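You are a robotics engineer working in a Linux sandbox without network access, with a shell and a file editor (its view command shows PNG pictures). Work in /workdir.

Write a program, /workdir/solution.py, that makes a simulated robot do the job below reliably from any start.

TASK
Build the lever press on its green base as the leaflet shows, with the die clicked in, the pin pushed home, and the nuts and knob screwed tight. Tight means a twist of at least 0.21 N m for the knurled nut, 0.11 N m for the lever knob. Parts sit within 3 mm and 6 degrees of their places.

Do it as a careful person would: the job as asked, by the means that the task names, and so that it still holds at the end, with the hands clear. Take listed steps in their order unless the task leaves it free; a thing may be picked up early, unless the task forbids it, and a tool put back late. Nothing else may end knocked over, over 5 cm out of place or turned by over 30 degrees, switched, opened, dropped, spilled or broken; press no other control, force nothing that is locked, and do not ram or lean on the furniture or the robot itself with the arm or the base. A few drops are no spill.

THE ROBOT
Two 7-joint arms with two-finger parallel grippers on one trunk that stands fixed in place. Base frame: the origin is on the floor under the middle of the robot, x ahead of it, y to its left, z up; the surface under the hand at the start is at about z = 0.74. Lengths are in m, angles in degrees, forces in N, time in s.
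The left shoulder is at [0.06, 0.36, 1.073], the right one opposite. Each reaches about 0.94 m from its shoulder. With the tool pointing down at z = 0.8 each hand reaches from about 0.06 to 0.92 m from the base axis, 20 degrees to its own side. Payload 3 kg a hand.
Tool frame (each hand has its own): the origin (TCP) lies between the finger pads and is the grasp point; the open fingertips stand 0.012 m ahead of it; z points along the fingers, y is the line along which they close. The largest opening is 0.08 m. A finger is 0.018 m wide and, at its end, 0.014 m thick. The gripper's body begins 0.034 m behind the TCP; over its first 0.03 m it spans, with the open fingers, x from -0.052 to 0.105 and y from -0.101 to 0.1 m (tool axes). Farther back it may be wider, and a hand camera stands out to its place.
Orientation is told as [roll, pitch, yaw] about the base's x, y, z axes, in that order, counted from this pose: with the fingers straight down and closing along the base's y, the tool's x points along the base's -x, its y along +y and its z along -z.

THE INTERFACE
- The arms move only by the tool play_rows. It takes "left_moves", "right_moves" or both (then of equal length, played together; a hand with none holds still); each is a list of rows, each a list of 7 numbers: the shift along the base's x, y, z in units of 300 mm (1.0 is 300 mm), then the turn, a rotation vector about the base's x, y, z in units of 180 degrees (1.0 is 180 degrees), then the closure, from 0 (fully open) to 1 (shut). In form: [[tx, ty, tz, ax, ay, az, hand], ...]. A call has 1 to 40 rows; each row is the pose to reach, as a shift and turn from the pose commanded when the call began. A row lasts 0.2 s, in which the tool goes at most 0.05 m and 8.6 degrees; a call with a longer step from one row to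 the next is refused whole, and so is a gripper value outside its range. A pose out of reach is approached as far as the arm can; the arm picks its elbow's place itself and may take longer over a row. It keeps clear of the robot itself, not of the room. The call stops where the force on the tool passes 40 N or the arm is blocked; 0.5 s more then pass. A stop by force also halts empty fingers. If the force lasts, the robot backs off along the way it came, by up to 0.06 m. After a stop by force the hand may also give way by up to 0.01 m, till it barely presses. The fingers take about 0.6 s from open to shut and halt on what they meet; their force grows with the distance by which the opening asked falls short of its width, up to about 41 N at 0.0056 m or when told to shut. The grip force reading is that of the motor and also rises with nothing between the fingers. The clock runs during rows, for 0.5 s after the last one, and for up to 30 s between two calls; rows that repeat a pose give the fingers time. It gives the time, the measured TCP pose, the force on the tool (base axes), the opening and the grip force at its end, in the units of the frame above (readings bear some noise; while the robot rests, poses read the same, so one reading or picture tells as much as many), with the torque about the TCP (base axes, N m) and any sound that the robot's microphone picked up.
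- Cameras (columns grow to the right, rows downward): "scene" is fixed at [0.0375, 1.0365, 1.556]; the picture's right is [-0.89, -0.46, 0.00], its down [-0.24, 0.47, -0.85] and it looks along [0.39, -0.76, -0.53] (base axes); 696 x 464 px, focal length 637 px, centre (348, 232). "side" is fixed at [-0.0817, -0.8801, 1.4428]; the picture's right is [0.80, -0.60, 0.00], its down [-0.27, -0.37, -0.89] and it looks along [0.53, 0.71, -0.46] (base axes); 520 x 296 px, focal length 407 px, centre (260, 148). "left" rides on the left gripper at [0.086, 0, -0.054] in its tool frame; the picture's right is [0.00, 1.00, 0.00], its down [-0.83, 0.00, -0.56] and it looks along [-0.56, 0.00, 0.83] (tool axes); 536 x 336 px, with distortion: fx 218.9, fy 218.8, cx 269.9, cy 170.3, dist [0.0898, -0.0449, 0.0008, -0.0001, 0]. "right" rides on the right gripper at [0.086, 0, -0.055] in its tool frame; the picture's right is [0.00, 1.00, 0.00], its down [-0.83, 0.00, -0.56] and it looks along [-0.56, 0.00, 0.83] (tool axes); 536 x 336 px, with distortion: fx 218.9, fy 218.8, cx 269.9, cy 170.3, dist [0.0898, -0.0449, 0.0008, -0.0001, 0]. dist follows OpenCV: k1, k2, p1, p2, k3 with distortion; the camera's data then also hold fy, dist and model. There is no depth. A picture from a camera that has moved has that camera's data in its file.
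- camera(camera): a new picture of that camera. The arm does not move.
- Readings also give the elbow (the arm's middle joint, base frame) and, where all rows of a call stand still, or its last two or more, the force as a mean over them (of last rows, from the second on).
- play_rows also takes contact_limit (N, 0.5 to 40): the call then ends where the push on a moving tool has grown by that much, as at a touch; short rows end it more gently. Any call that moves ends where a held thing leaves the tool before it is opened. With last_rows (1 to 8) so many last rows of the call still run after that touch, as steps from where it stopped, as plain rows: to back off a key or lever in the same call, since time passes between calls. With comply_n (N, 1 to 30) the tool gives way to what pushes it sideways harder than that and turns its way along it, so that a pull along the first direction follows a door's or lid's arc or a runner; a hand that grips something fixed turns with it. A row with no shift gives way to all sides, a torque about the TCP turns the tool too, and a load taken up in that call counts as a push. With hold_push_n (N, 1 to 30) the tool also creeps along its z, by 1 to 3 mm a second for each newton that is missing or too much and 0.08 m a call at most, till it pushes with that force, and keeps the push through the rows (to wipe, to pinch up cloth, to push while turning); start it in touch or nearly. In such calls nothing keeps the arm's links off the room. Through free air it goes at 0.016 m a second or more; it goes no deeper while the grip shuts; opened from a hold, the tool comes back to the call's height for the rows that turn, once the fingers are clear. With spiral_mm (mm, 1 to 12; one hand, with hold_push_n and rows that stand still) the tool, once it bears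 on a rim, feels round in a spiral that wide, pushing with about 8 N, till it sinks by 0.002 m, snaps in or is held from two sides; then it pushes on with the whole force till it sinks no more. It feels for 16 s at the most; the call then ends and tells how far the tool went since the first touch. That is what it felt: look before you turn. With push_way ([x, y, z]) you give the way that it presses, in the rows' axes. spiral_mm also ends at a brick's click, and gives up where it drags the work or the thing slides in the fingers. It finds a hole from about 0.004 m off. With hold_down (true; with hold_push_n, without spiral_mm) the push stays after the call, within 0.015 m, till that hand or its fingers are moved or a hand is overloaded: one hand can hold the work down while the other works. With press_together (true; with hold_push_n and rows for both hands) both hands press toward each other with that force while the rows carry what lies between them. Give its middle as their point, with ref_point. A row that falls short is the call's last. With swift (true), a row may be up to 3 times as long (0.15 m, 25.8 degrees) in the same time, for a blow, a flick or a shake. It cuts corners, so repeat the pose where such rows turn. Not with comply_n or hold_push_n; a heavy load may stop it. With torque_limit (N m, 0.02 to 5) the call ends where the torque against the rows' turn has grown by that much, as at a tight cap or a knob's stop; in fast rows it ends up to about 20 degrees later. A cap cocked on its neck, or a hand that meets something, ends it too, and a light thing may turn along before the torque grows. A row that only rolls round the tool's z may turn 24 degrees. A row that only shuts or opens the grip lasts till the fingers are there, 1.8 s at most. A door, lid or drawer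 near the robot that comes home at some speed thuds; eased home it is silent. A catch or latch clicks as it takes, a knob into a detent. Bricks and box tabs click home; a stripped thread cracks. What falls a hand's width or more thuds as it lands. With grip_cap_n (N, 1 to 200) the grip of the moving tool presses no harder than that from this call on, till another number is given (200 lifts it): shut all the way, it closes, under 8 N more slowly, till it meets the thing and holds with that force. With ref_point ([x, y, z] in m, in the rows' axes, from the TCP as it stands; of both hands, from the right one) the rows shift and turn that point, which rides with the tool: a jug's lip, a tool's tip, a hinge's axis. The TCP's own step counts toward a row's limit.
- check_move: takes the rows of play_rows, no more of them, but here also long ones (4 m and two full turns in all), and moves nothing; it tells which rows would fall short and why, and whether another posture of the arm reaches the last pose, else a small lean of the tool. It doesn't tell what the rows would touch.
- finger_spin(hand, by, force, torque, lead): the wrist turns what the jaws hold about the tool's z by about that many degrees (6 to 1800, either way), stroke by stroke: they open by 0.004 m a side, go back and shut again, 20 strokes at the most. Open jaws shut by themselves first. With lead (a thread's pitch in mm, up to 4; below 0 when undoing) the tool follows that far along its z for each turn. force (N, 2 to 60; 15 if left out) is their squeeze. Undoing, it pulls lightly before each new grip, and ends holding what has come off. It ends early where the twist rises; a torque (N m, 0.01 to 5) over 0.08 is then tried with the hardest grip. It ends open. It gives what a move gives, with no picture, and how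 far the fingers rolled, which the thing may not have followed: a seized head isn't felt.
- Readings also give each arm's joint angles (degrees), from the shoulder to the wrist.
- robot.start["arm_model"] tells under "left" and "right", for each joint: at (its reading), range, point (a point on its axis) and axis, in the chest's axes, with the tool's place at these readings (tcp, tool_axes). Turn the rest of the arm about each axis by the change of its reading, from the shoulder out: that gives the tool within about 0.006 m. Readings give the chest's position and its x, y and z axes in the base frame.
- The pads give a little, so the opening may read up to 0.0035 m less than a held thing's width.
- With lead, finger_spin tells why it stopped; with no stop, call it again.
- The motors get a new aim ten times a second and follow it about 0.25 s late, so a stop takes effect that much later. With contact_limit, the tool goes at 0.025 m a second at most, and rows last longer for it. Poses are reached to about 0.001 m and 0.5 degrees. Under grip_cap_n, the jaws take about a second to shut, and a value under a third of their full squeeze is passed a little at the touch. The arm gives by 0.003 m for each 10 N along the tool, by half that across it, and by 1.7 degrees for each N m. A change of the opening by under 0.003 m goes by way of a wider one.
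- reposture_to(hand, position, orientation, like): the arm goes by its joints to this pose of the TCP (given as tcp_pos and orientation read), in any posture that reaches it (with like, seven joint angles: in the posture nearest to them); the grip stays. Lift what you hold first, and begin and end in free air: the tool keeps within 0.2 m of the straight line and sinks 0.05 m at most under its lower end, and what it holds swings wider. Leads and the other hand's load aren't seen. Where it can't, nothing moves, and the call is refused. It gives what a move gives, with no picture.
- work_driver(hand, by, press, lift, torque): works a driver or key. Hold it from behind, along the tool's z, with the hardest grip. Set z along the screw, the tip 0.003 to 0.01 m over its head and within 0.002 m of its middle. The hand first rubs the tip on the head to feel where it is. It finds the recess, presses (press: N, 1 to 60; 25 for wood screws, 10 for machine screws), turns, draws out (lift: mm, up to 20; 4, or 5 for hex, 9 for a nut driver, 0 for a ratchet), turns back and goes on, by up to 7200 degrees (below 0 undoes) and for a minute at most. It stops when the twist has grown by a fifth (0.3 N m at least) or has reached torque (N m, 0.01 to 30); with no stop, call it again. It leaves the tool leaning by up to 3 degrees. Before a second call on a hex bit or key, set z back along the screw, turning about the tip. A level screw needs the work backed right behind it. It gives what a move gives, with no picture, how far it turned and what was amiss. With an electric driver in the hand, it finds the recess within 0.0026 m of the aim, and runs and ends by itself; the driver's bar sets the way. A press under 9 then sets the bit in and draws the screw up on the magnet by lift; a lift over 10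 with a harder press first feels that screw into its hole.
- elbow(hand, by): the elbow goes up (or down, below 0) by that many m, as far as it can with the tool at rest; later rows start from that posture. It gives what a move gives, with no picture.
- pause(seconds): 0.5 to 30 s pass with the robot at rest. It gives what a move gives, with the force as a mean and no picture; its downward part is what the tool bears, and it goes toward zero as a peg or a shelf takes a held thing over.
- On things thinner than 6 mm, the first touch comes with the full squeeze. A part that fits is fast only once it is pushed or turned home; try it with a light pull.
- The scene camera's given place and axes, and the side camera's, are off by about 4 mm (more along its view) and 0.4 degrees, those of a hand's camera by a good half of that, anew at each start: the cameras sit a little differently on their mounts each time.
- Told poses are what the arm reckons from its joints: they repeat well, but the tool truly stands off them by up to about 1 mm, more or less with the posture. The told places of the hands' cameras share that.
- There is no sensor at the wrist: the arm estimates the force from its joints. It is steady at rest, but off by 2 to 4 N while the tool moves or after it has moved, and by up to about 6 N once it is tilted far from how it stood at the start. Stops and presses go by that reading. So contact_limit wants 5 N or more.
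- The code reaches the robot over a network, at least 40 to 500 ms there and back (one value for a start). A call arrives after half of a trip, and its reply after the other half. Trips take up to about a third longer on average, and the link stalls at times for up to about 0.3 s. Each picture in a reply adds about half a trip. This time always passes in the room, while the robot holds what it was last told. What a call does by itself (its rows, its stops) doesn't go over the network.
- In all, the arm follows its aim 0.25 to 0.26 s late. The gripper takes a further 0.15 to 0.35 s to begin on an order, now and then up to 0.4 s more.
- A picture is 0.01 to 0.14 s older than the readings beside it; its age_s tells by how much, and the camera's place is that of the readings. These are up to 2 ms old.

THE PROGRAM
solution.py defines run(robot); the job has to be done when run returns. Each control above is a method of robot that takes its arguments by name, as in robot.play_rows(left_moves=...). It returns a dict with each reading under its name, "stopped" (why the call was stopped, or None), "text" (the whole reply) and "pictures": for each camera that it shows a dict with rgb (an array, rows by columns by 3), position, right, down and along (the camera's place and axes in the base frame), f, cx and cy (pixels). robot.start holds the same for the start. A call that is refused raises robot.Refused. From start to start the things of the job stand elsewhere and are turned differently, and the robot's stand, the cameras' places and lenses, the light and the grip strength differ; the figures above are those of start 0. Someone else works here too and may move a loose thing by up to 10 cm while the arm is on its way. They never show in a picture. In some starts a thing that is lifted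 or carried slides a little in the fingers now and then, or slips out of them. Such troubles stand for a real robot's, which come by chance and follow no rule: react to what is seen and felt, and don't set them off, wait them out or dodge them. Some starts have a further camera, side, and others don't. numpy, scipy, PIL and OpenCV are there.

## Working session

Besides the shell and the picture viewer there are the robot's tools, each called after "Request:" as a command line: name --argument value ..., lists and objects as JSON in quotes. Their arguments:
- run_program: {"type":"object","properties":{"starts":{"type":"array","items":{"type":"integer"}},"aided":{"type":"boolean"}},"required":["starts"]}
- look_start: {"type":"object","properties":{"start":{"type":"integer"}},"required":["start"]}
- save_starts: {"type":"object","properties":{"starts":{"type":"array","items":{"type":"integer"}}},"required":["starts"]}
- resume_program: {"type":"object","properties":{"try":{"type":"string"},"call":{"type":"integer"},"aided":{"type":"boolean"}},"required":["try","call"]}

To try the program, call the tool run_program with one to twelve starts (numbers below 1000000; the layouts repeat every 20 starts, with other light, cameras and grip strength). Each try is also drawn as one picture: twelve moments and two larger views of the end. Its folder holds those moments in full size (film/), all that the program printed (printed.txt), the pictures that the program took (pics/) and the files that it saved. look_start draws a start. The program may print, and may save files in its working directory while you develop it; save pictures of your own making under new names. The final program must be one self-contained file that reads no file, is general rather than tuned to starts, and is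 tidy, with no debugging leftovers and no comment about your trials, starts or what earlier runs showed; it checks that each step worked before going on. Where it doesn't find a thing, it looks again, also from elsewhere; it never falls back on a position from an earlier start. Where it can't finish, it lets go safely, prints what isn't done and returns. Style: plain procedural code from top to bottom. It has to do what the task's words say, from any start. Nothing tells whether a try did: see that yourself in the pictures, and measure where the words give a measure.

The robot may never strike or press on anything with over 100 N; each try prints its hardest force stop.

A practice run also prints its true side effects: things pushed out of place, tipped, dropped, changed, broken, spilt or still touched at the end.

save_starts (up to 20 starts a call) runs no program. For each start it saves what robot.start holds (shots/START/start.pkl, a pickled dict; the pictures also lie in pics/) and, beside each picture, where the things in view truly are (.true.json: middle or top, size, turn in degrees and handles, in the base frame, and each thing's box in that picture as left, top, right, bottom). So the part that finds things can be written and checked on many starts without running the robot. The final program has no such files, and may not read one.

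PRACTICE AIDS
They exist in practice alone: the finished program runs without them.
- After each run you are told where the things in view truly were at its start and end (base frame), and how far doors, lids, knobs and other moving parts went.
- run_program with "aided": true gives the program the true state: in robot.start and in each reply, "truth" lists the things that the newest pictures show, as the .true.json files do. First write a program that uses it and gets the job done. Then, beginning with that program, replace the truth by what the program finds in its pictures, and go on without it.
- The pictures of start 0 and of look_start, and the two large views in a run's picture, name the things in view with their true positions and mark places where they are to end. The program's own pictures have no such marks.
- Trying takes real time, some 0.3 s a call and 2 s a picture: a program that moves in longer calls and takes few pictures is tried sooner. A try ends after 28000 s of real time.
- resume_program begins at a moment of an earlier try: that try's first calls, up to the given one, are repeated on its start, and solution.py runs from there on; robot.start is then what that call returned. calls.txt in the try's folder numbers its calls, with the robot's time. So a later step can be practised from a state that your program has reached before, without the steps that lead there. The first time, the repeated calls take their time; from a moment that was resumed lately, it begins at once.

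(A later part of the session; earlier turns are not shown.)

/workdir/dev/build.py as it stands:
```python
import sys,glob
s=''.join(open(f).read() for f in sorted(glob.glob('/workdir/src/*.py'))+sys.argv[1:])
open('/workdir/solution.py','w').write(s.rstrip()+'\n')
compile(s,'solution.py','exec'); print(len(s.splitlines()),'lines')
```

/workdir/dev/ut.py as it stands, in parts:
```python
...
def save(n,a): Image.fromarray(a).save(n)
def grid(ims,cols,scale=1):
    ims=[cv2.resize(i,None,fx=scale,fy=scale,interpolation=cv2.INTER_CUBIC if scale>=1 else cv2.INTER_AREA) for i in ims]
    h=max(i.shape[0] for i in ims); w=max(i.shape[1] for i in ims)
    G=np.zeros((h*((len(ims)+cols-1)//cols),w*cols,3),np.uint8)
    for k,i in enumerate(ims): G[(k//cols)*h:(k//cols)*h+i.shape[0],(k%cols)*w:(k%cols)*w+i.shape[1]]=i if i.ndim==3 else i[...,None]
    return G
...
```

```bash
cd /workdir; cat src/e_find.py; cat src/h_survey.py
```

```text
# ---------------------------------------------------------------- finding things

CELL = 2.0


def colour_map(view, colour):
    """For each pixel, how much it looks like the colour when compared with the wood round it."""
    if colour not in view:
        small = cv2.resize(view["rgb"], None, fx=0.25, fy=0.25, interpolation=cv2.INTER_AREA)
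        warmth = np.log((small[..., 0] + 8) / (small[..., 2] + 8))
        typical = cv2.medianBlur(small.astype(np.uint8), 13).astype(np.float32)
        plain = np.abs(small - typical).max(2) < 14
        wooden = plain * (0.002 + rise(warmth, 0.2, 0.6) + rise(small[..., 0], 225, 250))
        wood = cv2.GaussianBlur(np.dstack([small * wooden[..., None], wooden]) + 1e-6, (0, 0), 4)
        wood = cv2.resize(wood[..., :3] / wood[..., 3:], view["rgb"].shape[1::-1])
        ratio = np.log((view["rgb"] + 8) / (wood + 8)).astype(np.float32)
        light, red, blue = ratio.mean(2), ratio[..., 0] - ratio[..., 1], ratio[..., 2] - ratio[..., 1]
        paled = blue / np.maximum(np.log((wood[..., 1] + 8) / (wood[..., 2] + 8)), 0.12)
        view.update(steel=rise(paled, 0.12, 0.4) * rise(red, -0.5, -0.35) * rise(light, -1.1, -0.7) * rise(red, 0.2, 0),
                    brass=np.maximum(rise(blue, -0.1, -0.3), 0.5 * rise(light, 0.2, 0.4)) * rise(red, 0.5, 0.3),
                    black=rise(light, -0.35, -0.7) * rise(red, -0.55, -0.4) * rise(red, 0.3, 0.1),
                    red=rise(red, 0.2, 0.45), blue=rise(paled, 0.5, 1.1) * rise(red, -0.1, -0.3),
                    green=rise(red, -0.3, -0.45) * rise(paled, 1.3, 0.9),
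                    paper=np.log((view["rgb"][..., 2] + 8) / (view["rgb"][..., 0] + 8)))
    return view[colour].astype(np.float32)


def silhouette(size_px, shape, to_pixels):
    """An image that is 1 on the shape's coloured solids."""
    image = np.zeros(size_px, np.float32)
    for piece in shape:
        if piece.get("colour") and "corners" in piece:
            cv2.fillConvexPoly(image, cv2.convexHull((to_pixels(piece["corners"]) * 16).astype(np.int32)), 1, shift=4)
    return image


def cover_of(view, shape, pose, margin):
    """1 on the pixels that the shape covers."""
    cover = silhouette(view["mask"].shape, [dict(piece, colour=True) for piece in shape],
                       lambda corners: project(view, apply(pose, corners)))
    return cv2.dilate(cover, np.ones((2 * margin + 1,) * 2))


def colour_score(views, shape, pose):
    """How much of the shape has its own colour in the views."""
    total, area = 0.0, 1e-6
    for view, piece in itertools.product(views, shape):
        if piece.get("colour") and in_sight(view, pose[:3, 3]):
            inside = silhouette(view["mask"].shape, [piece], lambda corners: project(view, apply(pose, corners)))
            total += (inside * view["unexplained"] * colour_map(view, piece["colour"])).sum()
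            area += (inside * view["unexplained"]).sum()
    return total / area


def coil_score(views, kind, pose, others):
    return search(views, COILS, [pose], others=others)[1] - 0.08 if kind == "spring" else 0.0


def in_sight(view, point):
    return sample(view["mask"], project(view, [point]))[0] > 0.99


def best_views(views, point, count=4):
    showing = [view for view in views if in_sight(view, point)]
    return sorted(showing, key=lambda view: size(view["pose"][:3, 3] - point))[:count]


def bench_map(views, colour, places):
    """A colour's likeness at the places, averaged over the views with the nearer ones counting more."""
    total, weight = np.zeros(places.shape[:-1]), 1e-6
    for view in views:
        pixels = project(view, places)
        share = sample(view["unexplained"], pixels) * (300 / np.linalg.norm(places - view["pose"][:3, 3], axis=-1)) ** 4
        total, weight = total + share * sample(colour_map(view, colour), pixels), weight + share
    return (total / weight).astype(np.float32)


def stands_round(kind, pose):
    return kind in ROUND and abs(pose[2, 2]) > 0.99


def visible_shape(kind, pose):
    return UPRIGHT_PUNCH if kind == "punch" and stands_round(kind, pose) else SHAPES[kind]


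def doubtful_turns(kind, pose):
    """The turns about the upright between which a patch of colour does not decide."""
    if stands_round(kind, pose):
        return [0]
    if np.ptp(apply(pose, corners_of(SHAPES[kind]))[:, :2], axis=0).max() < 45:
        return range(0, 360, 12)
    return [turn + flip for turn in range(-9, 10, 3) for flip in (0, 180)]


def resting(kind, pitch, roll, lean=0.0):
    """The part turned so, with its long side along x, its middle over the origin and its lowest point at z = 0."""
    corners, pose = corners_of(SHAPES[kind]), frame(pitch=pitch, roll=roll)
    length, width, _ = np.ptp(apply(pose, corners), axis=0)
    pose = frame(pitch=lean) @ frame(yaw=90 * (width > length and kind not in ROUND)) @ pose
    lowest = apply(pose, corners)[:, 2].min() if pitch or roll or lean else 0
    return shifted(pose, -np.r_[middle_of(SHAPES[kind], pose)[:2], lowest])


def find(views, kind, rest, corner, far_corner, count):
    """The likeliest poses of a thing that lies as in `rest` somewhere between the corners, with scores."""
    shape, turns = visible_shape(kind, rest), doubtful_turns(kind, rest)
    xs, ys = (np.arange(low, high, CELL) for low, high in zip(corner, far_corner))
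    layers = []
    for colour in sorted({piece["colour"] for piece in shape if piece.get("colour")}):
        pieces = [piece for piece in shape if piece.get("colour") == colour]
        heights = apply(rest, pieces[0]["corners"])[:, 2]
        places = np.stack(np.meshgrid(xs, ys, 0.35 * heights.min() + 0.65 * heights.max()), -1)[:, :, 0]
        layers.append((pieces, bench_map(views, colour, places)))
    half = int(np.linalg.norm(apply(rest, corners_of(shape))[:, :2], axis=1).max() / CELL) + 8
    yaws = np.arange(0, 360 if len(turns) > 1 else 1, 6)
    merits = np.zeros((len(yaws), len(ys), len(xs)), np.float32)
    for (k, yaw), (pieces, layer) in itertools.product(enumerate(yaws), layers):
        inside = silhouette((2 * half + 1,) * 2, pieces,
                            lambda corners: apply(frame(yaw=yaw) @ rest, corners)[:, :2] / CELL + half)
        beside = cv2.dilate(inside, np.ones((13, 13))) - cv2.dilate(inside, np.ones((5, 5)))
        merits[k] += cv2.filter2D(layer, -1, inside / inside.sum() - beside / beside.sum()) / len(layers)
    found = []
    while len(found) < count and merits.max() > 0.1:
        k, row, column = np.unravel_index(merits.argmax(), merits.shape)
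        merits[:, max(0, row - half // 2):row + half // 2, max(0, column - half // 2):column + half // 2] = 0
        poses = [frame(xs[column], ys[row], 0, yaws[k] + turn) @ rest for turn in turns]
        near = best_views(views, middle_of(shape, poses[0]))
        pose = search(near, shape, poses, shift_grid(6 + half / 2, 1.2))[0]
        pose, score = refine(near, shape, pose, freedom(2, 2, yaw=2 * (len(turns) > 1)))
        found.append((score * rise(colour_score(near, shape, pose), -0.3, 0.4), pose))
    return found


def find_leaflet(views, base):
    """The middle of the leaflet's foot, where the wood behind the base gives way to paper, or None."""
    xs, ys = np.arange(55, 340, CELL), np.arange(-400, 400, CELL)
    paper = bench_map(views, "paper", apply(base, np.stack(np.meshgrid(xs, ys, 0.0), -1)[:, :, 0]))
    steps = np.clip(paper[:, 4:] - paper[:, :-4], -0.4, 0.4) * (paper[:, 4:] != 0)
    best = 0.1, None
    for yaw in np.arange(-25, 25.1, 0.5):
        line = np.zeros((209, 101), np.float32)
        line[np.arange(209), np.round(50 - np.tan(np.radians(yaw)) * np.arange(-104, 105)).astype(int)] = 1 / 209
        _, merit, _, (column, row) = cv2.minMaxLoc(cv2.filter2D(steps, -1, line, borderType=cv2.BORDER_CONSTANT))
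        if merit > best[0]:
            best = merit, base @ frame(xs[column + 2], ys[row], 0, yaw)
    return best[1]


# ---------------------------------------------------------------- looking round

def note(kind, pose, fitted=False):
    state["things"].append({"kind": kind, "pose": pose, "fitted": fitted})
    if on_stand(kind, pose):
        state["stands"].append((STANDS[kind], pose))
    return state["things"][-1]


def forget(thing):
    state["things"] = [other for other in state["things"] if other is not thing]
    state["last seen"][thing["kind"]] = thing["pose"][:3, 3]


def facing(point, distance, yaw=0.0, pitch=0.0):
    """The tool pose from which the camera sees the point in the clear part of its picture."""
    return tool_at(point, yaw, pitch) @ frame(0.45 * distance - 86, 0, 55 - 0.893 * distance)


def overhead(x, y, yaw=0.0):
    """The tool pose from which the camera looks down on a place of the bench."""
    return tool_at((x, y, state["bench"] + 260), yaw, 20) @ frame(-86, 0, 55)


def nearer_hand(point):
    return min(HANDS, key=lambda hand: size(point - SHOULDER[hand]))


def look_from(hand, poses):
    """Views from the poses, each brought within the arm's reach."""
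    views, points = [], obstacles() if state["things"] else np.zeros((0, 3))
    for pose in poses:
        for _ in range(4):
            outward = (pose[:3, 3] - SHOULDER[hand]) * [1, 1, 0]
            length = stretch(hand, pose)
            pose = shifted(pose, outward / size(outward) * (np.clip(length, 240, 690) - length))
        while gaps(pose, WIDE, points).min() < 15 and pose[2, 3] < state["bench"] + 330:
            pose = shifted(pose, UP * 15)
        make_ready(hand)
        if reachable(hand, pose):
            state["jaws"][hand] = WIDE
            travel(hand, pose)
            views.append(look(hand))
    return views


def remounted(hand, views, mount):
    state["mount"][hand] = mount
    return [dict(view, pose=view["tool"] @ mount) for view in views]


def find_base():
    """The base's rough pose, seen from high up."""
    bench, views = state["bench"], []
    for x, y in ((550, 150), (430, 60), (650, 250), (450, 400)):
        for hand in HANDS:
            seen = look_from(hand, [tool_at((x, y * SIDE[hand], bench + 310), 0, 15)])
            views += remounted(hand, seen, mount_from_fingers(seen)) if seen else []
        found = find(views, "base", frame(z=bench), (200, -550), (950, 550), 3)
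        score, base = max(found, key=first, default=(0, None))
        if score > 0.5:
            return base
    raise Mishap("the green base was not found")


def sweep(hand, base, rows=(-205, -110, -15), columns=(100, 300), yaw=0.0):
    """Views from above of the bench on this hand's side of the base."""
    spots = [(x, y * SIDE[hand]) for k, y in enumerate(columns) for x in rows[::(-1) ** k]]
    return look_from(hand, [overhead(*(base[:2, 3] + spot), -yaw * SIDE[hand]) for spot in spots])


def depth_in(shape, pose, points):
    """How deep the deepest of the points is inside the shape."""
    local = apply(inv(pose), points)
    return max(-(local @ piece["planes"][:, :3].T + piece["planes"][:, 3]).max(1).min()
               for piece in shape if "planes" in piece)


def overlaps(kind, pose):
    """1 if the part at this pose would be where a known thing is; less where only its corners are,
    or for a stand, which may have been pushed."""
    middles = apply(pose, [piece["corners"].mean(0) for piece in SHAPES[kind] if "corners" in piece])
    doubt = 0.2 * rise(max(depth_in(*part, apply(pose, corners_of(SHAPES[kind]))) for part in press_parts()), 2, 6)
    if state["leaflet"] is not None:
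        doubt = max(doubt, any(x > -3 and abs(y) < 210 for x, y, _ in apply(inv(state["leaflet"]), middles)))
    for other, place in neighbours(pose):
        if other is STANDS.get(kind) and on_stand(kind, pose):
            continue
        apart = (place - pose)[:3, 3]
        same_spot = other is not SHAPES["base"] and size(apart[:2]) < 15 and abs(apart[2]) < 25
        if same_spot or depth_in(other, place, middles) > -1:
            doubt = max(doubt, 0.15 if any(other is stand for stand in STANDS.values()) else 1.0)
    return doubt


def find_on_bench(views, kind, rest, count):
    middle = state["base"][:2, 3]
    return find(views, kind, rest, middle - (290, 510), middle + (260, 410), count)


def spot_parts(views):
    """Notes the parts that stand ready on the bench, the clearest first."""
    found = [(score, kind, pose) for kind in GRIPS for score, pose in find_on_bench(
        views, kind, frame(z=state["bench"] + ON_STAND.get(kind, 0)), 14 if kind in ROUND else 4)]
    for score, kind, pose in sorted(found, key=first, reverse=True):
        if score > 0.42 and missing(kind) and not overlaps(kind, pose):
            note(kind, pose)


def top_of_press():
    """How high over the bench the uppermost plate of the press is so far."""
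    return max(PLATE_TOPS.get(thing["kind"], 0) for thing in state["things"] if thing["fitted"])


def ways_to_lie(kind, levels):
    """The part at rest at these heights over the bench, and on its stand."""
    rests = [shifted(resting(kind, pitch, roll), UP * (state["bench"] + level))
             for pitch, roll, _ in RESTS[kind] for level in levels]
    return rests + [frame(z=state["bench"] + ON_STAND[kind])] if kind in ON_STAND else rests


def at_press(point):
    return size(point[:2] - state["base"][:2, 3]) < 110


def without_known_things(views):
    """The views, with the colours and edges that known things account for marked so that they catch no attention."""
    shapes = dict(SHAPES, base=PILLARS + LABEL)
    for view in views:
        edges = np.ones_like(view["mask"])
        for thing in state["things"]:
            kind, pose = thing["kind"], thing["pose"]
            if (inv(view["pose"]) @ pose)[2, 3] > 110:
                view["unexplained"] = view["unexplained"] * (1 - cover_of(view, shapes[kind], pose, 1))
                if thing["fitted"]:
                    for pixel in project(view, outline(view, SHAPES[kind], pose, press_parts(thing))[0]):
                        cv2.circle(edges, pixel.round().astype(int), 2, 0.5, -1)
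        view["slopes"] = view["slopes"] * edges[..., None]
    return views


def how_it_lies(views, kind, point):
    """The likeliest pose of a part that lies near the point, flat or else leaning on something, after its score."""
    shape, poses, results = SHAPES[kind], [], [(0.0, 0.0, frame(*point))]
    span = np.ptp(corners_of(shape), axis=0).max() / 2 + 30
    levels = [0, 14 if point[2] < state["bench"] + 70 else top_of_press()]
    flat = ways_to_lie(kind, levels)
    leaning = [shifted(resting(kind, pitch, roll, lean), UP * (state["bench"] + level))
               for level in levels[:1 + at_press(point)] for pitch, roll, _ in RESTS[kind]
               for lean in (-48, -35, -22, -10, 10, 22, 35, 48)]
    for rests, twists, doubt in ((flat, freedom(1, 1, 0.3, yaw=1), 0), (leaning, freedom(*[3] * 6), 0.1)):
        if max(results, key=first)[0] > 0.72:
            break
        count = 1 if len(rests) > 50 else 2
        found = [item for rest in rests for item in find(views, kind, rest, point[:2] - span, point[:2] + span, count)]
        found.sort(key=lambda item: item[0] - 0.1 * overlaps(kind, item[1]), reverse=True)
        poses += [pose for _, pose in found[:8]]
        for pose in poses:
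            seen, others, middle = visible_shape(kind, pose), neighbours(pose), middle_of(shape, pose)
            if doubt:
                tipped = [twisted(pose, np.r_[0, 0, 0, tip], middle) for tip in shift_grid(4, 4)]
                pose = search(views, seen, tipped, shift_grid(9, 1.5, np.eye(3)), others)[0]
            pose, score = refine(views, seen, pose, twists, others, (5, 4, 3, 2, 1.5), middle)
            score += coil_score(views, kind, pose, others)
            score = score * rise(colour_score(views, seen, pose), -0.3, 0.4) - doubt - overlaps(kind, pose)
            blank_side_up = kind == "die" and tilt_of(pose) > 135
            results.append((score - 0.16 * blank_side_up, score, pose))
    return max(results, key=first)[1:]


def ever_wider_views(near):
    """Batches of views: round a place, if one is given, then over the bench and round the press."""
    base = state["base"]
    if near is not None:
        yield look_from(nearer_hand(near), [overhead(near[0] + x, near[1] + y)
                                            for x, y in ((-90, -60), (-90, 60), (20, 60), (20, -60))])
    for hand in HANDS:
        yield sweep(hand, base)
    for hand in HANDS:
        yield look_from(hand, [facing(apply(base, (0, 0, 20)), 250, yaw, -15) for yaw in (-70, 0, 70)])
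    for hand in HANDS:
        yield sweep(hand, base, (-240, -150, -60, 30), (30, 190, 350), 25)


def views_round(point):
    """Close views of a point from several sides; from further off where other things may stand round it."""
    hand, distance = nearer_hand(point), 190 + 120 * rise(inset(point[None, :2])[0], -60, -160)
    return look_from(hand, [facing(point, distance, yaw - 20 * SIDE[hand], pitch)
                            for yaw, pitch in ((-70, -5), (0, 22), (0, -15), (70, -5))])


def suspects_in(views, kind, near, examined, least):
    """The likeliest places, of those not yet examined, where the views may show such a part."""
    found, suspects = [] if near is None else [(0.2, np.r_[near[:2], state["bench"] + 15])], []
    sightings = [item for rest in ways_to_lie(kind, (0, 14))
                 for item in find_on_bench(views, kind, rest, 10 if kind in ROUND else 4)]
    sightings += [item for rest in ways_to_lie(kind, {14, top_of_press()})
                  for item in find(views, kind, rest, state["base"][:2, 3] - 70, state["base"][:2, 3] + 70, 2)]
    for score, pose in sightings:
        far = 9 * rise(inset(pose[None, :2, 3])[0], -30, -240)
        far += 0 if near is None else rise(size((pose[:3, 3] - near)[:2]), 130, 400)
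        found.append((score / (1 + far + 6 * overlaps(kind, pose)), middle_of(SHAPES[kind], pose)))
    for score, point in sorted(found, key=first, reverse=True):
        if score > least and all(size((point - other) * [1, 1, 0.4]) > 22 for other in examined + suspects):
            suspects.append(point)
    return suspects[:3]


def look_for(kind):
    """Looks for parts of this kind that are missing, in whatever way they may lie. The press hides much,
    so a faint likeness there is taken as a guess; before every fourth guess the whole bench is searched."""
    near, examined, faint = state["last seen"].pop(kind, None), [], []
    for k, views in enumerate(ever_wider_views(near) if missing(kind) else []):
        for point in suspects_in(without_known_things(views), kind, near, examined, 0.12 - 0.01 * k):
            if missing(kind):
                score, pose = how_it_lies(without_known_things(views_round(point)), kind, point)
                examined.append(point)
                if score > 0.42 + 0.1 * rise(inset(pose[None, :2, 3])[0], 0, -40):
                    note(kind, pose)
                elif score > 0.27 and at_press(pose[:3, 3]):
                    faint.append((score, pose))
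        if not missing(kind) or (faint and state["guesses"] % 4 < 3):
            break
    if faint and missing(kind):
        state["guesses"] += 1
        note(kind, max(faint, key=first)[1])["guess"] = True


def get_to_know_bench():
    """Finds the base, calibrates both cameras on it, and finds the leaflet and the parts."""
    state.update(things=[], stands=[])
    base, views, places = find_base(), [], []
    for hand in ("right", "left"):
        seen = look_from(hand, [facing(apply(base, (0, 0, 20)), 230, yaw, pitch)
                                for yaw, pitch in ((0, 22), (0, 0), (0, -25), (-65, 0), (65, 0))])
        if len(seen) < 3:
            raise Mishap(f"the {hand} hand cannot look at the base")
        seen = remounted(hand, seen, mount_from_fingers(seen))
        base = search(seen, SHAPES["base"], [base, base @ frame(yaw=180)], shift_grid(12, 1.5))[0]
        base = refine(seen, SHAPES["base"], base, freedom(3, 3, 3, yaw=2))[0]
        mount, base = calibrate(seen, state["mount"][hand], base)
        places.append(base)
        views += remounted(hand, seen, mount) + sweep(hand, base)
    base = twisted(places[0], twist_between(*places) / 2)
    state.update(base=base, bench=base[2, 3], leaflet=find_leaflet(views, base))
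    note("base", base, fitted=True)
    spot_parts(views)
    state["worktop"] = np.vstack([apply(pose, corners_of(shape))[:, :2] for shape, pose in scenery()])
    for kind in GRIPS:
        look_for(kind)
```

```bash
cd /workdir; awk 'NR>=180 && NR<=300' runs/045_start149/calls.txt | cut -c1-60 | paste - - - | column -t | cut -c1-200; ls runs/045_start149/pics | grep png | awk -F_ '$1>=195 && $1<=360' | tr '\n' ' '; cat runs/045_start149/pics/219_right.json; cat dev/ut.py; cat dev/mkresume.py
```

```text
196_right.png 205_right.png 208_right.png 212_right.png 214_right.png 217_right.png 219_right.png 221_right.png 230_right.png 235_left.png 237_left.png 240_left.png 242_left.png 245_left.png 251_left.png 257_left.png 262_left.png 267_left.png 273_left.png 278_left.png 283_left.png 289_left.png 297_left.png 302_right.png 304_right.png 307_right.png 309_right.png 311_right.png 320_right.png 323_right.png 326_right.png 330_right.png 333_right.png 336_right.png 339_right.png 343_left.png 347_left.png 350_left.png 353_left.png 359_right.png {"position": [0.5083, 0.0426, 0.8249], "right": [-0.3368, 0.9416, -0.0022], "down": [0.7787, 0.2798, 0.5616], "along": [0.5295, 0.1874, -0.8274], "f": 218.9, "cx": 269.9, "cy": 170.3, "fy": 218.8, "dist": [0.0898, -0.0449, 0.0008, -0.0001, 0], "model": "radial", "age_s": 0.027}import pickle,numpy as np,cv2,glob,os
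from PIL import Image
def load(f): return pickle.load(open(f,'rb'))
def proj(p,X):
    X=np.asarray(X,float); D=X-p['position']
    z=D@p['along']; x=D@p['right']/z; y=D@p['down']/z
    if 'dist' in p:
        k1,k2,p1,p2,k3=p['dist']; r2=x*x+y*y; s=1+k1*r2+k2*r2*r2
        x,y=x*s+2*p1*x*y+p2*(r2+2*x*x), y*s+p1*(r2+2*y*y)+2*p2*x*y
        x=np.where((r2>2.6)|(z<=0),1e3,x)
    return np.stack([x*p['f']+p['cx'],y*p.get('fy',p['f'])+p['cy']],-1)
def ray(p,uv):
    uv=np.asarray(uv,float)
    K=np.array([[p['f'],0,p['cx']],[0,p.get('fy',p['f']),p['cy']],[0,0,1]])
    n=cv2.undistortPointsIter(uv.reshape(-1,1,2),K,np.array(p.get('dist',np.zeros(5))),None,None,(3,30,1e-9)).reshape(uv.shape)
    return p['along']+n[...,:1]*p['right']+n[...,1:]*p['down']
def onz(p,uv,z):
    d=ray(p,uv); return p['position']+d*((z-p['position'][2])/d[...,2:])
def plane(p,o,eu,ev,w,h,res):
    u,v=np.meshgrid(np.arange(w)*res,np.arange(h)*res)
    X=np.asarray(o)+u[...,None]*np.asarray(eu)+v[...,None]*np.asarray(ev)
    m=proj(p,X).astype(np.float32)
    return cv2.remap(p['rgb'],m[...,0],m[...,1],cv2.INTER_CUBIC)
def save(n,a): Image.fromarray(a).save(n)
def grid(ims,cols,scale=1):
    ims=[cv2.resize(i,None,fx=scale,fy=scale,interpolation=cv2.INTER_CUBIC if scale>=1 else cv2.INTER_AREA) for i in ims]
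    h=max(i.shape[0] for i in ims); w=max(i.shape[1] for i in ims)
    G=np.zeros((h*((len(ims)+cols-1)//cols),w*cols,3),np.uint8)
    for k,i in enumerate(ims): G[(k//cols)*h:(k//cols)*h+i.shape[0],(k%cols)*w:(k%cols)*w+i.shape[1]]=i if i.ndim==3 else i[...,None]
    return G
def tri(obs):
    A=np.zeros((3,3));b=np.zeros(3)
    for p,uv in obs:
        d=ray(p,uv); d/=np.linalg.norm(d); M=np.eye(3)-np.outer(d,d); A+=M; b+=M@p['position']
    return np.linalg.solve(A,b)
# mkresume.py 022_start61 951 [nsteps] -> builds solution.py that goes on from that state pickle
import sys,glob,pickle,base64,os,zlib
f=sorted(glob.glob(f'/workdir/runs/{sys.argv[1]}/s{int(sys.argv[2]):04d}_*.pkl'))[0]
S=pickle.load(open(f,'rb')); S['stands']=[(len(a),b) for a,b in S['stands']]
open('/tmp/resume.py','w').write('''
import base64,zlib
def get_to_know_bench():
    S=pickle.loads(zlib.decompress(base64.b64decode(%r))); TR['from']=S.pop('step')
    S['stands']=[(STANDS['punch' if a==1 else 'washer'],b) for a,b in S['stands']]
    state.update(S)
_fit=fit; TR['budget']=330
def fit(step):
    k=[j for j,s in enumerate(STEPS) if s is step][0]
    return None if k<TR['from'] else _fit(step) if k<TR['from']+%d else 'practice over'
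_run2=run
def run(robot):
    robot.start.update(robot.pause(seconds=0.5)); _run2(robot)
'''%(base64.b64encode(zlib.compress(pickle.dumps(S))),int(sys.argv[3]) if len(sys.argv)>3 else 99))
os.system('python /workdir/dev/build.py dev/log.py /tmp/resume.py '+' '.join(sys.argv[4:]))bash: column: command not found
```

```bash
cd /workdir; cat > /tmp/g.py <<'E'
import sys; sys.path.insert(0,'/workdir/dev')
from ut import *
fs=[f for f in sorted(glob.glob('/workdir/runs/045_start149/pics/*.png')) if 235<=int(os.path.basename(f).split('_')[0])<=340]
ims=[]
for f in fs:
    im=np.ascontiguousarray(np.array(Image.open(f).convert('RGB'))[::-1,::-1]); cv2.putText(im,os.path.basename(f),(5,20),0,0.7,(255,255,0),2); ims.append(im)
save('/tmp/a.png',grid(ims,5,0.7))
E
python /tmp/g.py
```

```text
(no output)
```

View /tmp/a.png

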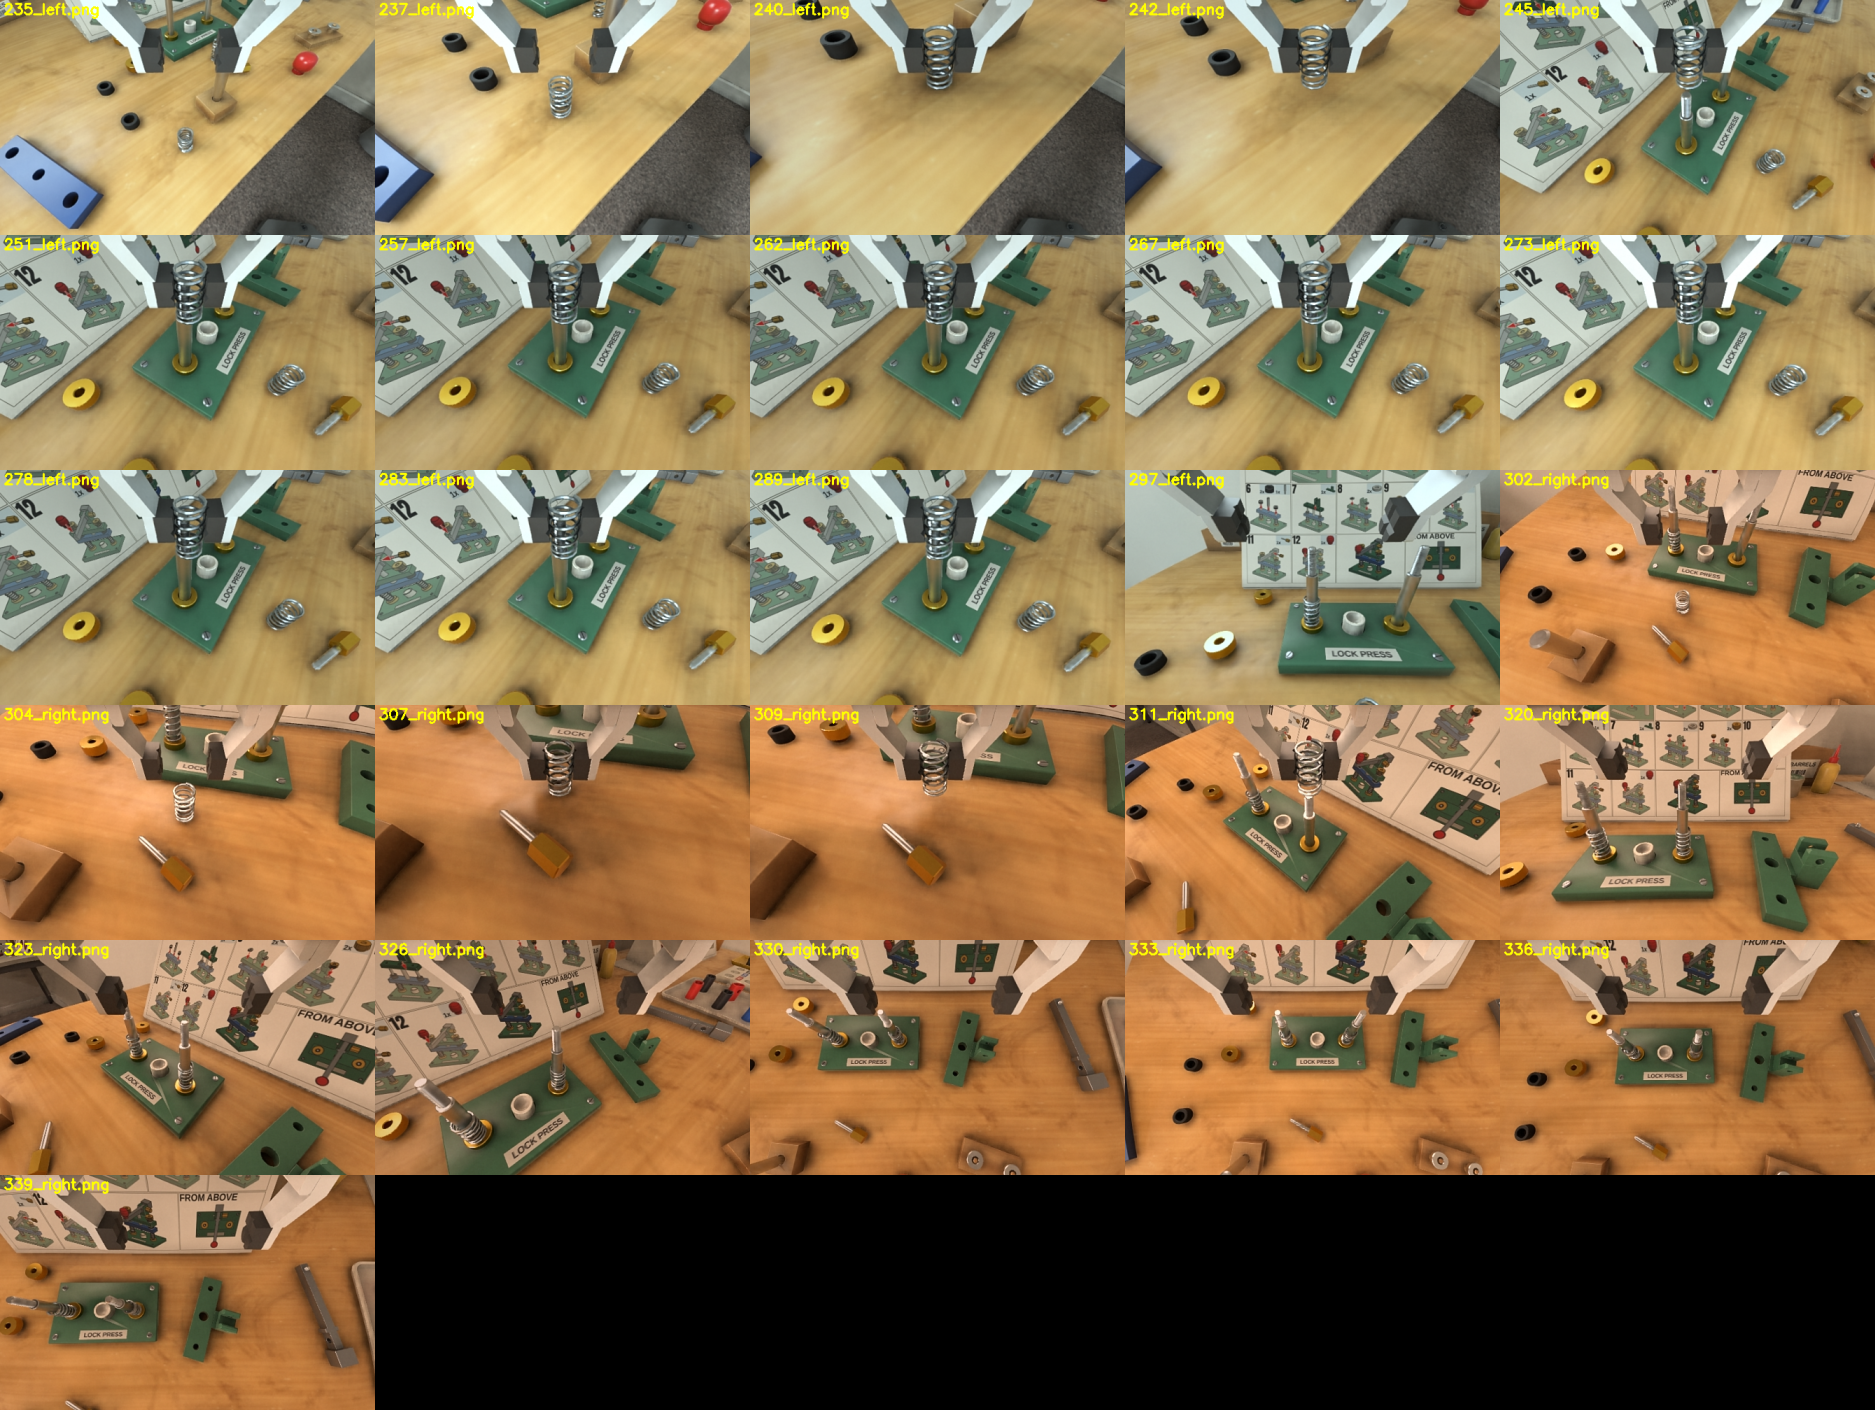

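```bash
cd /workdir; cat src/c_vision.py; grep -n -i -E "spring|COILS" src/*.py; cat dev/log.py | head -80
```

```text
# ---------------------------------------------------------------- pictures

def project(view, points):
    """The pixels at which the view shows the points."""
    local = (np.asarray(points, float) - view["pose"][:3, 3]) @ view["pose"][:3, :3]
    depth = np.maximum(local[..., 2], 1e-3)
    x, y = local[..., 0] / depth, local[..., 1] / depth
    k1, k2, p1, p2, k3 = view["dist"]
    r2 = np.minimum(x * x + y * y, 2.5)
    radial = 1 + r2 * (k1 + r2 * (k2 + r2 * k3)) + 2 * np.clip(p1 * y + p2 * x, -0.1, 0.1)
    return np.stack([x * radial + p2 * r2, y * radial + p1 * r2], -1) * view["focal"] + view["centre"]


def finger_mask(view, opening):
    """1 where the picture shows the room, 0 on the fingers and along its border."""
    mask = np.zeros(view["rgb"].shape[:2], np.uint8)
    mask[1:-1, 1:-1] = 1
    for side, piece in itertools.product((1, -1), FINGER):
        corners = apply(view["tool"], (piece["corners"] + [0, opening / 2, 0]) * [1, side, 1])
        cv2.fillConvexPoly(mask, cv2.convexHull(project(view, corners).round().astype(np.int32)), 0)
    return cv2.erode(mask, np.ones((5, 5), np.uint8)).astype(np.float32)


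def make_view(picture, tcp, opening, mount):
    """A hand camera's picture with its pose and its edge map."""
    axes = np.column_stack([picture["right"], picture["down"], picture["along"]])
    tool = frame(*tcp)
    tool[:3, :3] = Rotation.from_matrix(axes).as_matrix() @ NOMINAL_MOUNT[:3, :3].T
    rgb = cv2.GaussianBlur(np.asarray(picture["rgb"], np.float32), (0, 0), 0.6)
    tones = cv2.transform(rgb, np.array([[0.33, 0.34, 0.33], [1.2, -1.2, 0], [-0.7, -0.7, 1.4]]))
    light = cv2.GaussianBlur(tones[..., 0], (0, 0), 6) + 25
    gx = cv2.Scharr(tones, -1, 1, 0) / 32 / light[..., None]
    gy = cv2.Scharr(tones, -1, 0, 1) / 32 / light[..., None]
    xx, yy, xy = (gx * gx).sum(2), (gy * gy).sum(2), (gx * gy).sum(2)
    floor = max(0.03 ** 2, 3 * float(np.median(xx + yy)))
    view = {"tool": tool, "pose": tool @ mount, "rgb": rgb, "tones": tones, "light": light,
            "slopes": np.dstack([xx - yy, 2 * xy]) / (xx + yy + floor)[..., None],
            "focal": np.array([picture["f"], picture.get("fy", picture["f"])]),
            "centre": np.array([picture["cx"], picture["cy"]]) - 0.5,
            "dist": picture.get("dist", np.zeros(5)), "opening": opening}
    view["mask"] = view["unexplained"] = finger_mask(view, opening)
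    return view


def sample(image, pixels, method=cv2.INTER_LINEAR):
    grid = np.clip(pixels, -9, 9999).astype(np.float32)
    if grid.ndim == 2:
        return cv2.remap(image, grid[None], None, method)[0]
    return cv2.remap(image, grid, None, method)


def hidden(shape, points, eye):
    """Which points the shape's solids hide from the eye (all in the shape's frame)."""
    rays = eye - points
    rays /= np.linalg.norm(rays, axis=1, keepdims=True)
    covered = np.zeros(len(points), bool)
    for piece in shape:
        if "planes" in piece:
            height = points @ piece["planes"][:, :3].T + piece["planes"][:, 3] + 0.05
            rate = rays @ piece["planes"][:, :3].T + 1e-12
            enter = np.where(rate < 0, -height / rate, 0).max(1)
            leave = np.where(rate > 0, -height / rate, 1e9).min(1)
            covered |= np.maximum(enter, 0) < leave
    return covered


def outline(view, shape, pose, others=()):
    """The edges of a shape that a view shows: points, their normals in the picture, weights."""
    eye = apply(inv(pose), view["pose"][:3, 3])
    edges = np.vstack([piece["edges"] for piece in shape])
    sight = eye - edges[:, :3]
    front_a, front_b = (sight * edges[:, 6:9]).sum(1) > 0, (sight * edges[:, 9:12]).sum(1) > 0
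    weights = np.where(front_a != front_b, 1.0, edges[:, 12] * front_a)
    edges, weights = edges[weights > 0], weights[weights > 0]
    points = apply(pose, edges[:, :3])
    keep = ~hidden(shape, edges[:, :3], eye)
    for other, place in others:
        keep &= ~hidden(other, apply(inv(place), points), apply(inv(place), view["pose"][:3, 3]))
    pixels = project(view, points)
    along = (project(view, points + 0.01 * edges[:, 3:6] @ pose[:3, :3].T) - pixels) * 100
    length = np.linalg.norm(along, axis=1) + 1e-9
    keep &= sample(view["mask"], pixels) > 0.99
    return points[keep], (along[:, ::-1] * [1, -1] / length[:, None])[keep], (weights * length)[keep]


def agreement(view, pixels, normals):
    """How well the picture's edges run as expected at these pixels, from -1 to 1."""
    doubled = np.c_[normals[:, 0] ** 2 - normals[:, 1] ** 2, 2 * normals[:, 0] * normals[:, 1]]
    return (sample(view["slopes"], pixels) * doubled).sum(-1)


def edge_offsets(view, pixels, normals, reach):
    """How far along its normal each pixel lies from the likeliest edge, and that edge's strength."""
    steps = np.arange(-reach - 0.75, reach + 0.76, 0.25)
    lines = pixels[:, None] + steps[:, None] * normals[:, None]
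    beside = normals[:, None, ::-1] * [0.8, -0.8]
    profile = sum(sample(view["tones"], lines + k * beside, cv2.INTER_CUBIC) for k in (-1, 0, 1)) / 3
    slope = np.linalg.norm(profile[:, 4:] - profile[:, :-4], axis=2)
    slope /= sample(view["light"], pixels)[:, None] + 1
    before, here, after, steps = slope[:, :-2], slope[:, 1:-1], slope[:, 2:], steps[3:-3]
    merit = here * (here >= before) * (here > after) * np.exp(-0.7 * (steps / reach) ** 2)
    best = np.arange(len(pixels)), merit.argmax(1)
    bend = np.minimum(before[best] - 2 * here[best] + after[best], -1e-9)
    offsets = steps[best[1]] + np.clip(0.125 * (before[best] - after[best]) / bend, -0.2, 0.2)
    return offsets, (merit[best] > 0) * here[best] ** 2 / (here[best] ** 2 + 0.05 ** 2)


def shift_grid(reach, step, axes=((1, 0, 0), (0, 1, 0))):
    ticks = np.arange(-reach, reach + 1e-6, step)
    grid = np.array(list(itertools.product(ticks, repeat=len(axes))))
    return grid[np.linalg.norm(grid, axis=1) <= reach * 1.05] @ np.array(axes, float)


def search(views, shape, poses, shifts=np.zeros((1, 3)), others=()):
    """The best of the poses, each tried with all shifts, and its edge score."""
    best = poses[0], -1.0
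    for pose in poses:
        total, weight = np.zeros(len(shifts)), 10.0
        for view in views:
            points, normals, weights = outline(view, shape, pose, others)
            if len(points):
                pixels = project(view, points)
                rates = np.stack([project(view, points + axis) - pixels for axis in np.eye(3)])
                total += agreement(view, pixels + np.tensordot(shifts, rates, 1), normals) @ weights
                weight += weights.sum()
        if total.max() / weight > best[1]:
            best = shifted(pose, shifts[total.argmax()]), total.max() / weight
    return best


def refine(views, shape, pose, freedoms, others=(), reaches=(3, 2, 1.5, 1.5), pivot=None):
    """Fits the pose to the edges. Each freedom is a twist about as large as it is uncertain."""
    start, freedoms = pose, np.asarray(freedoms, float)
    pivot = pose[:3, 3] if pivot is None else pivot
    amounts = np.zeros(len(freedoms))
    for reach in reaches:
        rows = []
        for view in views:
            points, normals, weights = outline(view, shape, pose, others)
            if len(points):
                pixels = project(view, points)
                offsets, strength = edge_offsets(view, pixels, normals, reach)
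                moves = [f[:3] + np.cross(np.radians(f[3:]), points - pivot) for f in freedoms]
                rates = [((project(view, points + m / 100) - pixels) * normals).sum(1) * 100 for m in moves]
                rows.append(np.column_stack(rates + [offsets, weights * strength]))
        if not rows:
            break
        rows = np.vstack(rows)
        rates, offsets, step = rows[:, :-2], rows[:, -2], np.zeros(len(freedoms))
        for scale in (reach, reach / 2, reach / 3, reach / 3):
            trust = rows[:, -1] / (1 + ((offsets - rates @ step) / scale) ** 2) ** 2
            step = np.linalg.solve((rates.T * trust) @ rates + np.eye(len(step)),
                                   (rates.T * trust) @ offsets - amounts)
        amounts += step
        pose = twisted(start, amounts @ freedoms, pivot)
    return search(views, shape, [pose], others=others)


def freedom(x=0.0, y=0.0, z=0.0, roll=0.0, pitch=0.0, yaw=0.0, axes=np.eye(4)):
    twists = np.diag([x, y, z, roll, pitch, yaw]) @ np.kron(np.eye(2), axes[:3, :3].T)
    return twists[twists.any(1)]


src/b_kit.py:33:    "spring": [turned([(9, 1.5), (9, 32.6)], "steel", crease=1), mark(circle(7.2, 32.6))],
src/b_kit.py:59:# A spring is seen through, and its coils tell as much as its outline.
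src/b_kit.py:60:COILS = [mark(circle(7.8, z, sides=18), normal) for z in range(4, 32, 2) for normal in (UP, -UP)]
src/b_kit.py:63:ROUND = ("die", "seat", "spring", "buffer", "washer", "nut", "punch", "knob")
src/b_kit.py:64:REVERSIBLE = ("seat", "spring", "buffer", "washer", "bar")
src/b_kit.py:79:    ("die", 21, 24), ("seat", 13, 25.4), ("spring", 26, 18), ("buffer", 13.5, 22), ("washer", 7, 21.7),
src/b_kit.py:92:         + [Step("spring", frame(0, y, 22), 86, 31) for y in POSTS]
src/e_find.py:56:    return search(views, COILS, [pose], others=others)[1] - 0.08 if kind == "spring" else 0.0


# ======== development logging (not part of the final program)
import pickle, time, builtins, traceback, os
np.set_printoptions(precision=1,suppress=True,linewidth=200)
LOG=open('log.txt','w'); NC=[0]; TR={'r':[]}
def log(*a): builtins.print(f'#{NC[0]}',*a,file=LOG,flush=True)
def print(*a): log('PRINT',*a); ('Trying again:' in a or 'heard' in a[0]) or builtins.print(f'#{NC[0]}',*[str(x)[:70] for x in a])
def rel(p): return np.r_[p[:3,3]-state['base'][:3,3],yaw_of(p),tilt_of(p)] if 'base' in state else p[:3,3]
def tr(k): return [(np.array(t['centre'])*1000-state['base'][:3,3]).round().tolist()+[t['yaw'],t['tilt']] for t in TR.get('now',[]) if t['name'].endswith(k)]
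class Spy:
    def __init__(s,r): s.r=r; s.start=r.start; s.Refused=r.Refused
    def __getattr__(s,c):
        def f(**a):
            NC[0]+=1
            if NC[0]>TR.get('budget',2800) or time.time()>TR.get('until',9e99): raise RuntimeError('call budget')
            try: r=getattr(s.r,c)(**a)
            except s.Refused as e: log('REFUSED',c,e); raise
            if c=='camera' and 'truth' in r: TR['now']=r['truth']
            if c=='check_move' and 'short' in r['text']: log('check',r['text'][-150:])
            if c=='reposture_to': log('REPOSTURE',a['hand'],state['readings'][a['hand']+'_joint angles'],'->',r[a['hand']+'_joint angles'],r['stopped'])
            if c=='play_rows':
                h='left' if 'left_moves' in a else 'right'; o={k:round(v,2) for k,v in a.items() if 'moves' not in k and k not in('push_way','grip_cap_n')}
                x=[l[:100] for l in r['text'].split('\n') if not l.startswith(('left_','right_','chest','t:','left joints','right joints')) and 'so far' not in l]
                if o or x: log('  play',h[0],len(a[h+'_moves']),o,'t',r['t'],np.array(r[h+'_tcp_pos'])*1000-(state['base'][:3,3] if 'base' in state else 0),r[h+'_orientation'],'F',r[h+'_ft_force'],'Mz',r[h+'_moment'][2],'w',round(r[h+'_grip_width']*1000,1),r[h+'_gripper_force'],*x,*([r[h+'_joint angles']] if x and not o else []))
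                if any('heard' in l and 'snap' not in l for l in x): print(*[l for l in x if 'heard' in l])
            return r
        return f
def wrap(name,after=None,before=None):
    g=globals()[name]
    def f(*a,**k):
        if before: before(*a,**k)
        t=time.process_time(); r=g(*a,**k)
        if after: after(r,time.process_time()-t,*a,**k)
        return r
    globals()[name]=f
def _view(r,t,picture,tcp,op,mount):
    d={k:v for k,v in picture.items() if k!='rgb'}; d.update(png=cv2.imencode('.png',picture['rgb'])[1],tcp_mm=tcp,opening=op,mount=mount,truth=TR.get('now'),
        load=state['load'] or {},things=state['things'],base=state.get('base'))
    pickle.dump(d,open(f'v{NC[0]:04d}.pkl','wb'))
def dump(tag,**k): pickle.dump(dict({a:b for a,b in state.items() if a not in('robot','readings')},**k),open(f's{NC[0]:04d}_{tag}.pkl','wb'))
wrap('make_view',_view)
wrap('search',lambda r,t,*a,**k: TR.update(s=TR.get('s',[])[-5:]+[round(float(r[1]),2)]))
wrap('refine',lambda r,t,*a,**k: TR.update(r=TR['r'][-7:]+[r]))
wrap('spot_parts',lambda r,t,*a,**k: log('spot',round(t),'s',[(x['kind'],*rel(x['pose']).round().astype(int).tolist()[:4]) for x in state['things'][1:]],'missing',[k for k in GRIPS if missing(k)]))
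wrap('how_it_lies',lambda r,t,v,k,p: log('LIES',k,len(v),'views at',p-state['base'][:3,3],'score %.2f'%r[0],r[1] is not None and (middle_of(SHAPES[k],r[1])-state['base'][:3,3],rel(r[1])[3:],rank_of(k,r[1])),tr(k),round(t),'s'))
wrap('get_to_know_bench',lambda r,t: log('base',state['base'][:3,3],round(yaw_of(state['base']),2),'leaflet',None if state['leaflet'] is None else rel(state['leaflet'])))
wrap('next_transfer',lambda r,t,step: log('PLAN',r['thing']['kind'],r['hand'],'final' if r['final'] else 'RELAY','cost',round(r['cost'],1),'pick',rel(r['pick']),'put',rel(r['put']),'gripcost',r['grip']['cost'],round(t,1),'s',np.array(state['readings'][r['hand']+'_joint angles']).round()))
wrap('low_way',lambda r,t,l,a,b: log('  way',len(r),'z',sorted({round(p[2,3]-state['bench']) for p in r}),round(t,1),'s'))
wrap('grasp',lambda r,t,h,thing,g,f: log('  took',twist_between(np.eye(4),state['load']['held']@g['square']),'w',round(opening(h),1),'scores',[round(x[1],2) for x in TR['r'][-3:]],tr(thing['kind'])))
def _slid(r,t,v):
    L=state['load']; k=L['thing']['kind']; bel=middle_of(SHAPES[k],v['tool']@L['held'])
    T=sorted([x for x in TR.get('now',[]) if x['name'].endswith(k)],key=lambda x: size(np.array(x['centre'])*1000-bel))[:1]
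    log('  SLID' if r else '  held',k,L['slid'][[0,1,2,4,5]],'near',twist_between(np.eye(4),inv(v['tool'])@TR['r'][-2][0])[[0,1,2,4]],'scores',TR['s'][-3],TR['s'][-1],'w',round(v['opening'],1),*[((np.array(x['centre'])*1000-bel)@v['tool'][:3,:3],x['tilt']) for x in T])
wrap('has_slid',_slid)
wrap('line_up',lambda r,t,s,e: log('  lineup',twist_between(e,r),'%.2f'%TR['r'][-1][1]))
wrap('seen_gap',lambda r,t,s,h: log('  CHECK',s.kind,r,'home %.2f'%TR['r'][-2][1],twist_between(short_of_place(s,0),TR['r'][-2][0]),'raised %.2f'%TR['r'][-1][1],twist_between(short_of_place(s,0),TR['r'][-1][0])[:3],tr(s.kind)))
def _tw(r,t,h,axis,angle,n):
    log('  TWIST' if angle>0 and state['jaws'][h]==0 else '  idle',round(angle),'mean %.2f p95 %.2f'%(np.mean(r),np.percentile(np.convolve(r,np.ones(3)/3,'valid'),95)),'F',state['readings'][h+'_gripper_force'],
        *([[t['yaw'] for t in state['robot'].camera(camera=h)['truth'] if t['name'][-3:] in('nut','nob') and size(np.array(t['centre'][:2])*1000-axis[:2])<10]] if 'now' in TR and state['jaws'][h]==0 else []))
wrap('twists_over',_tw)
wrap('fit',None,lambda step: dump(step[0],step=[k for k,s in enumerate(STEPS) if s is step][0]))
wrap('next_transfer',None,lambda step: dump('plan',step=[k for k,s in enumerate(STEPS) if s is step][0]))
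_run=run
def run(robot):
    try: _run(Spy(robot))
    except Exception: log(traceback.format_exc()); builtins.print(traceback.format_exc()[-60:])
    log('END cpu',round(time.process_time()),'t',state['readings']['t'])
```

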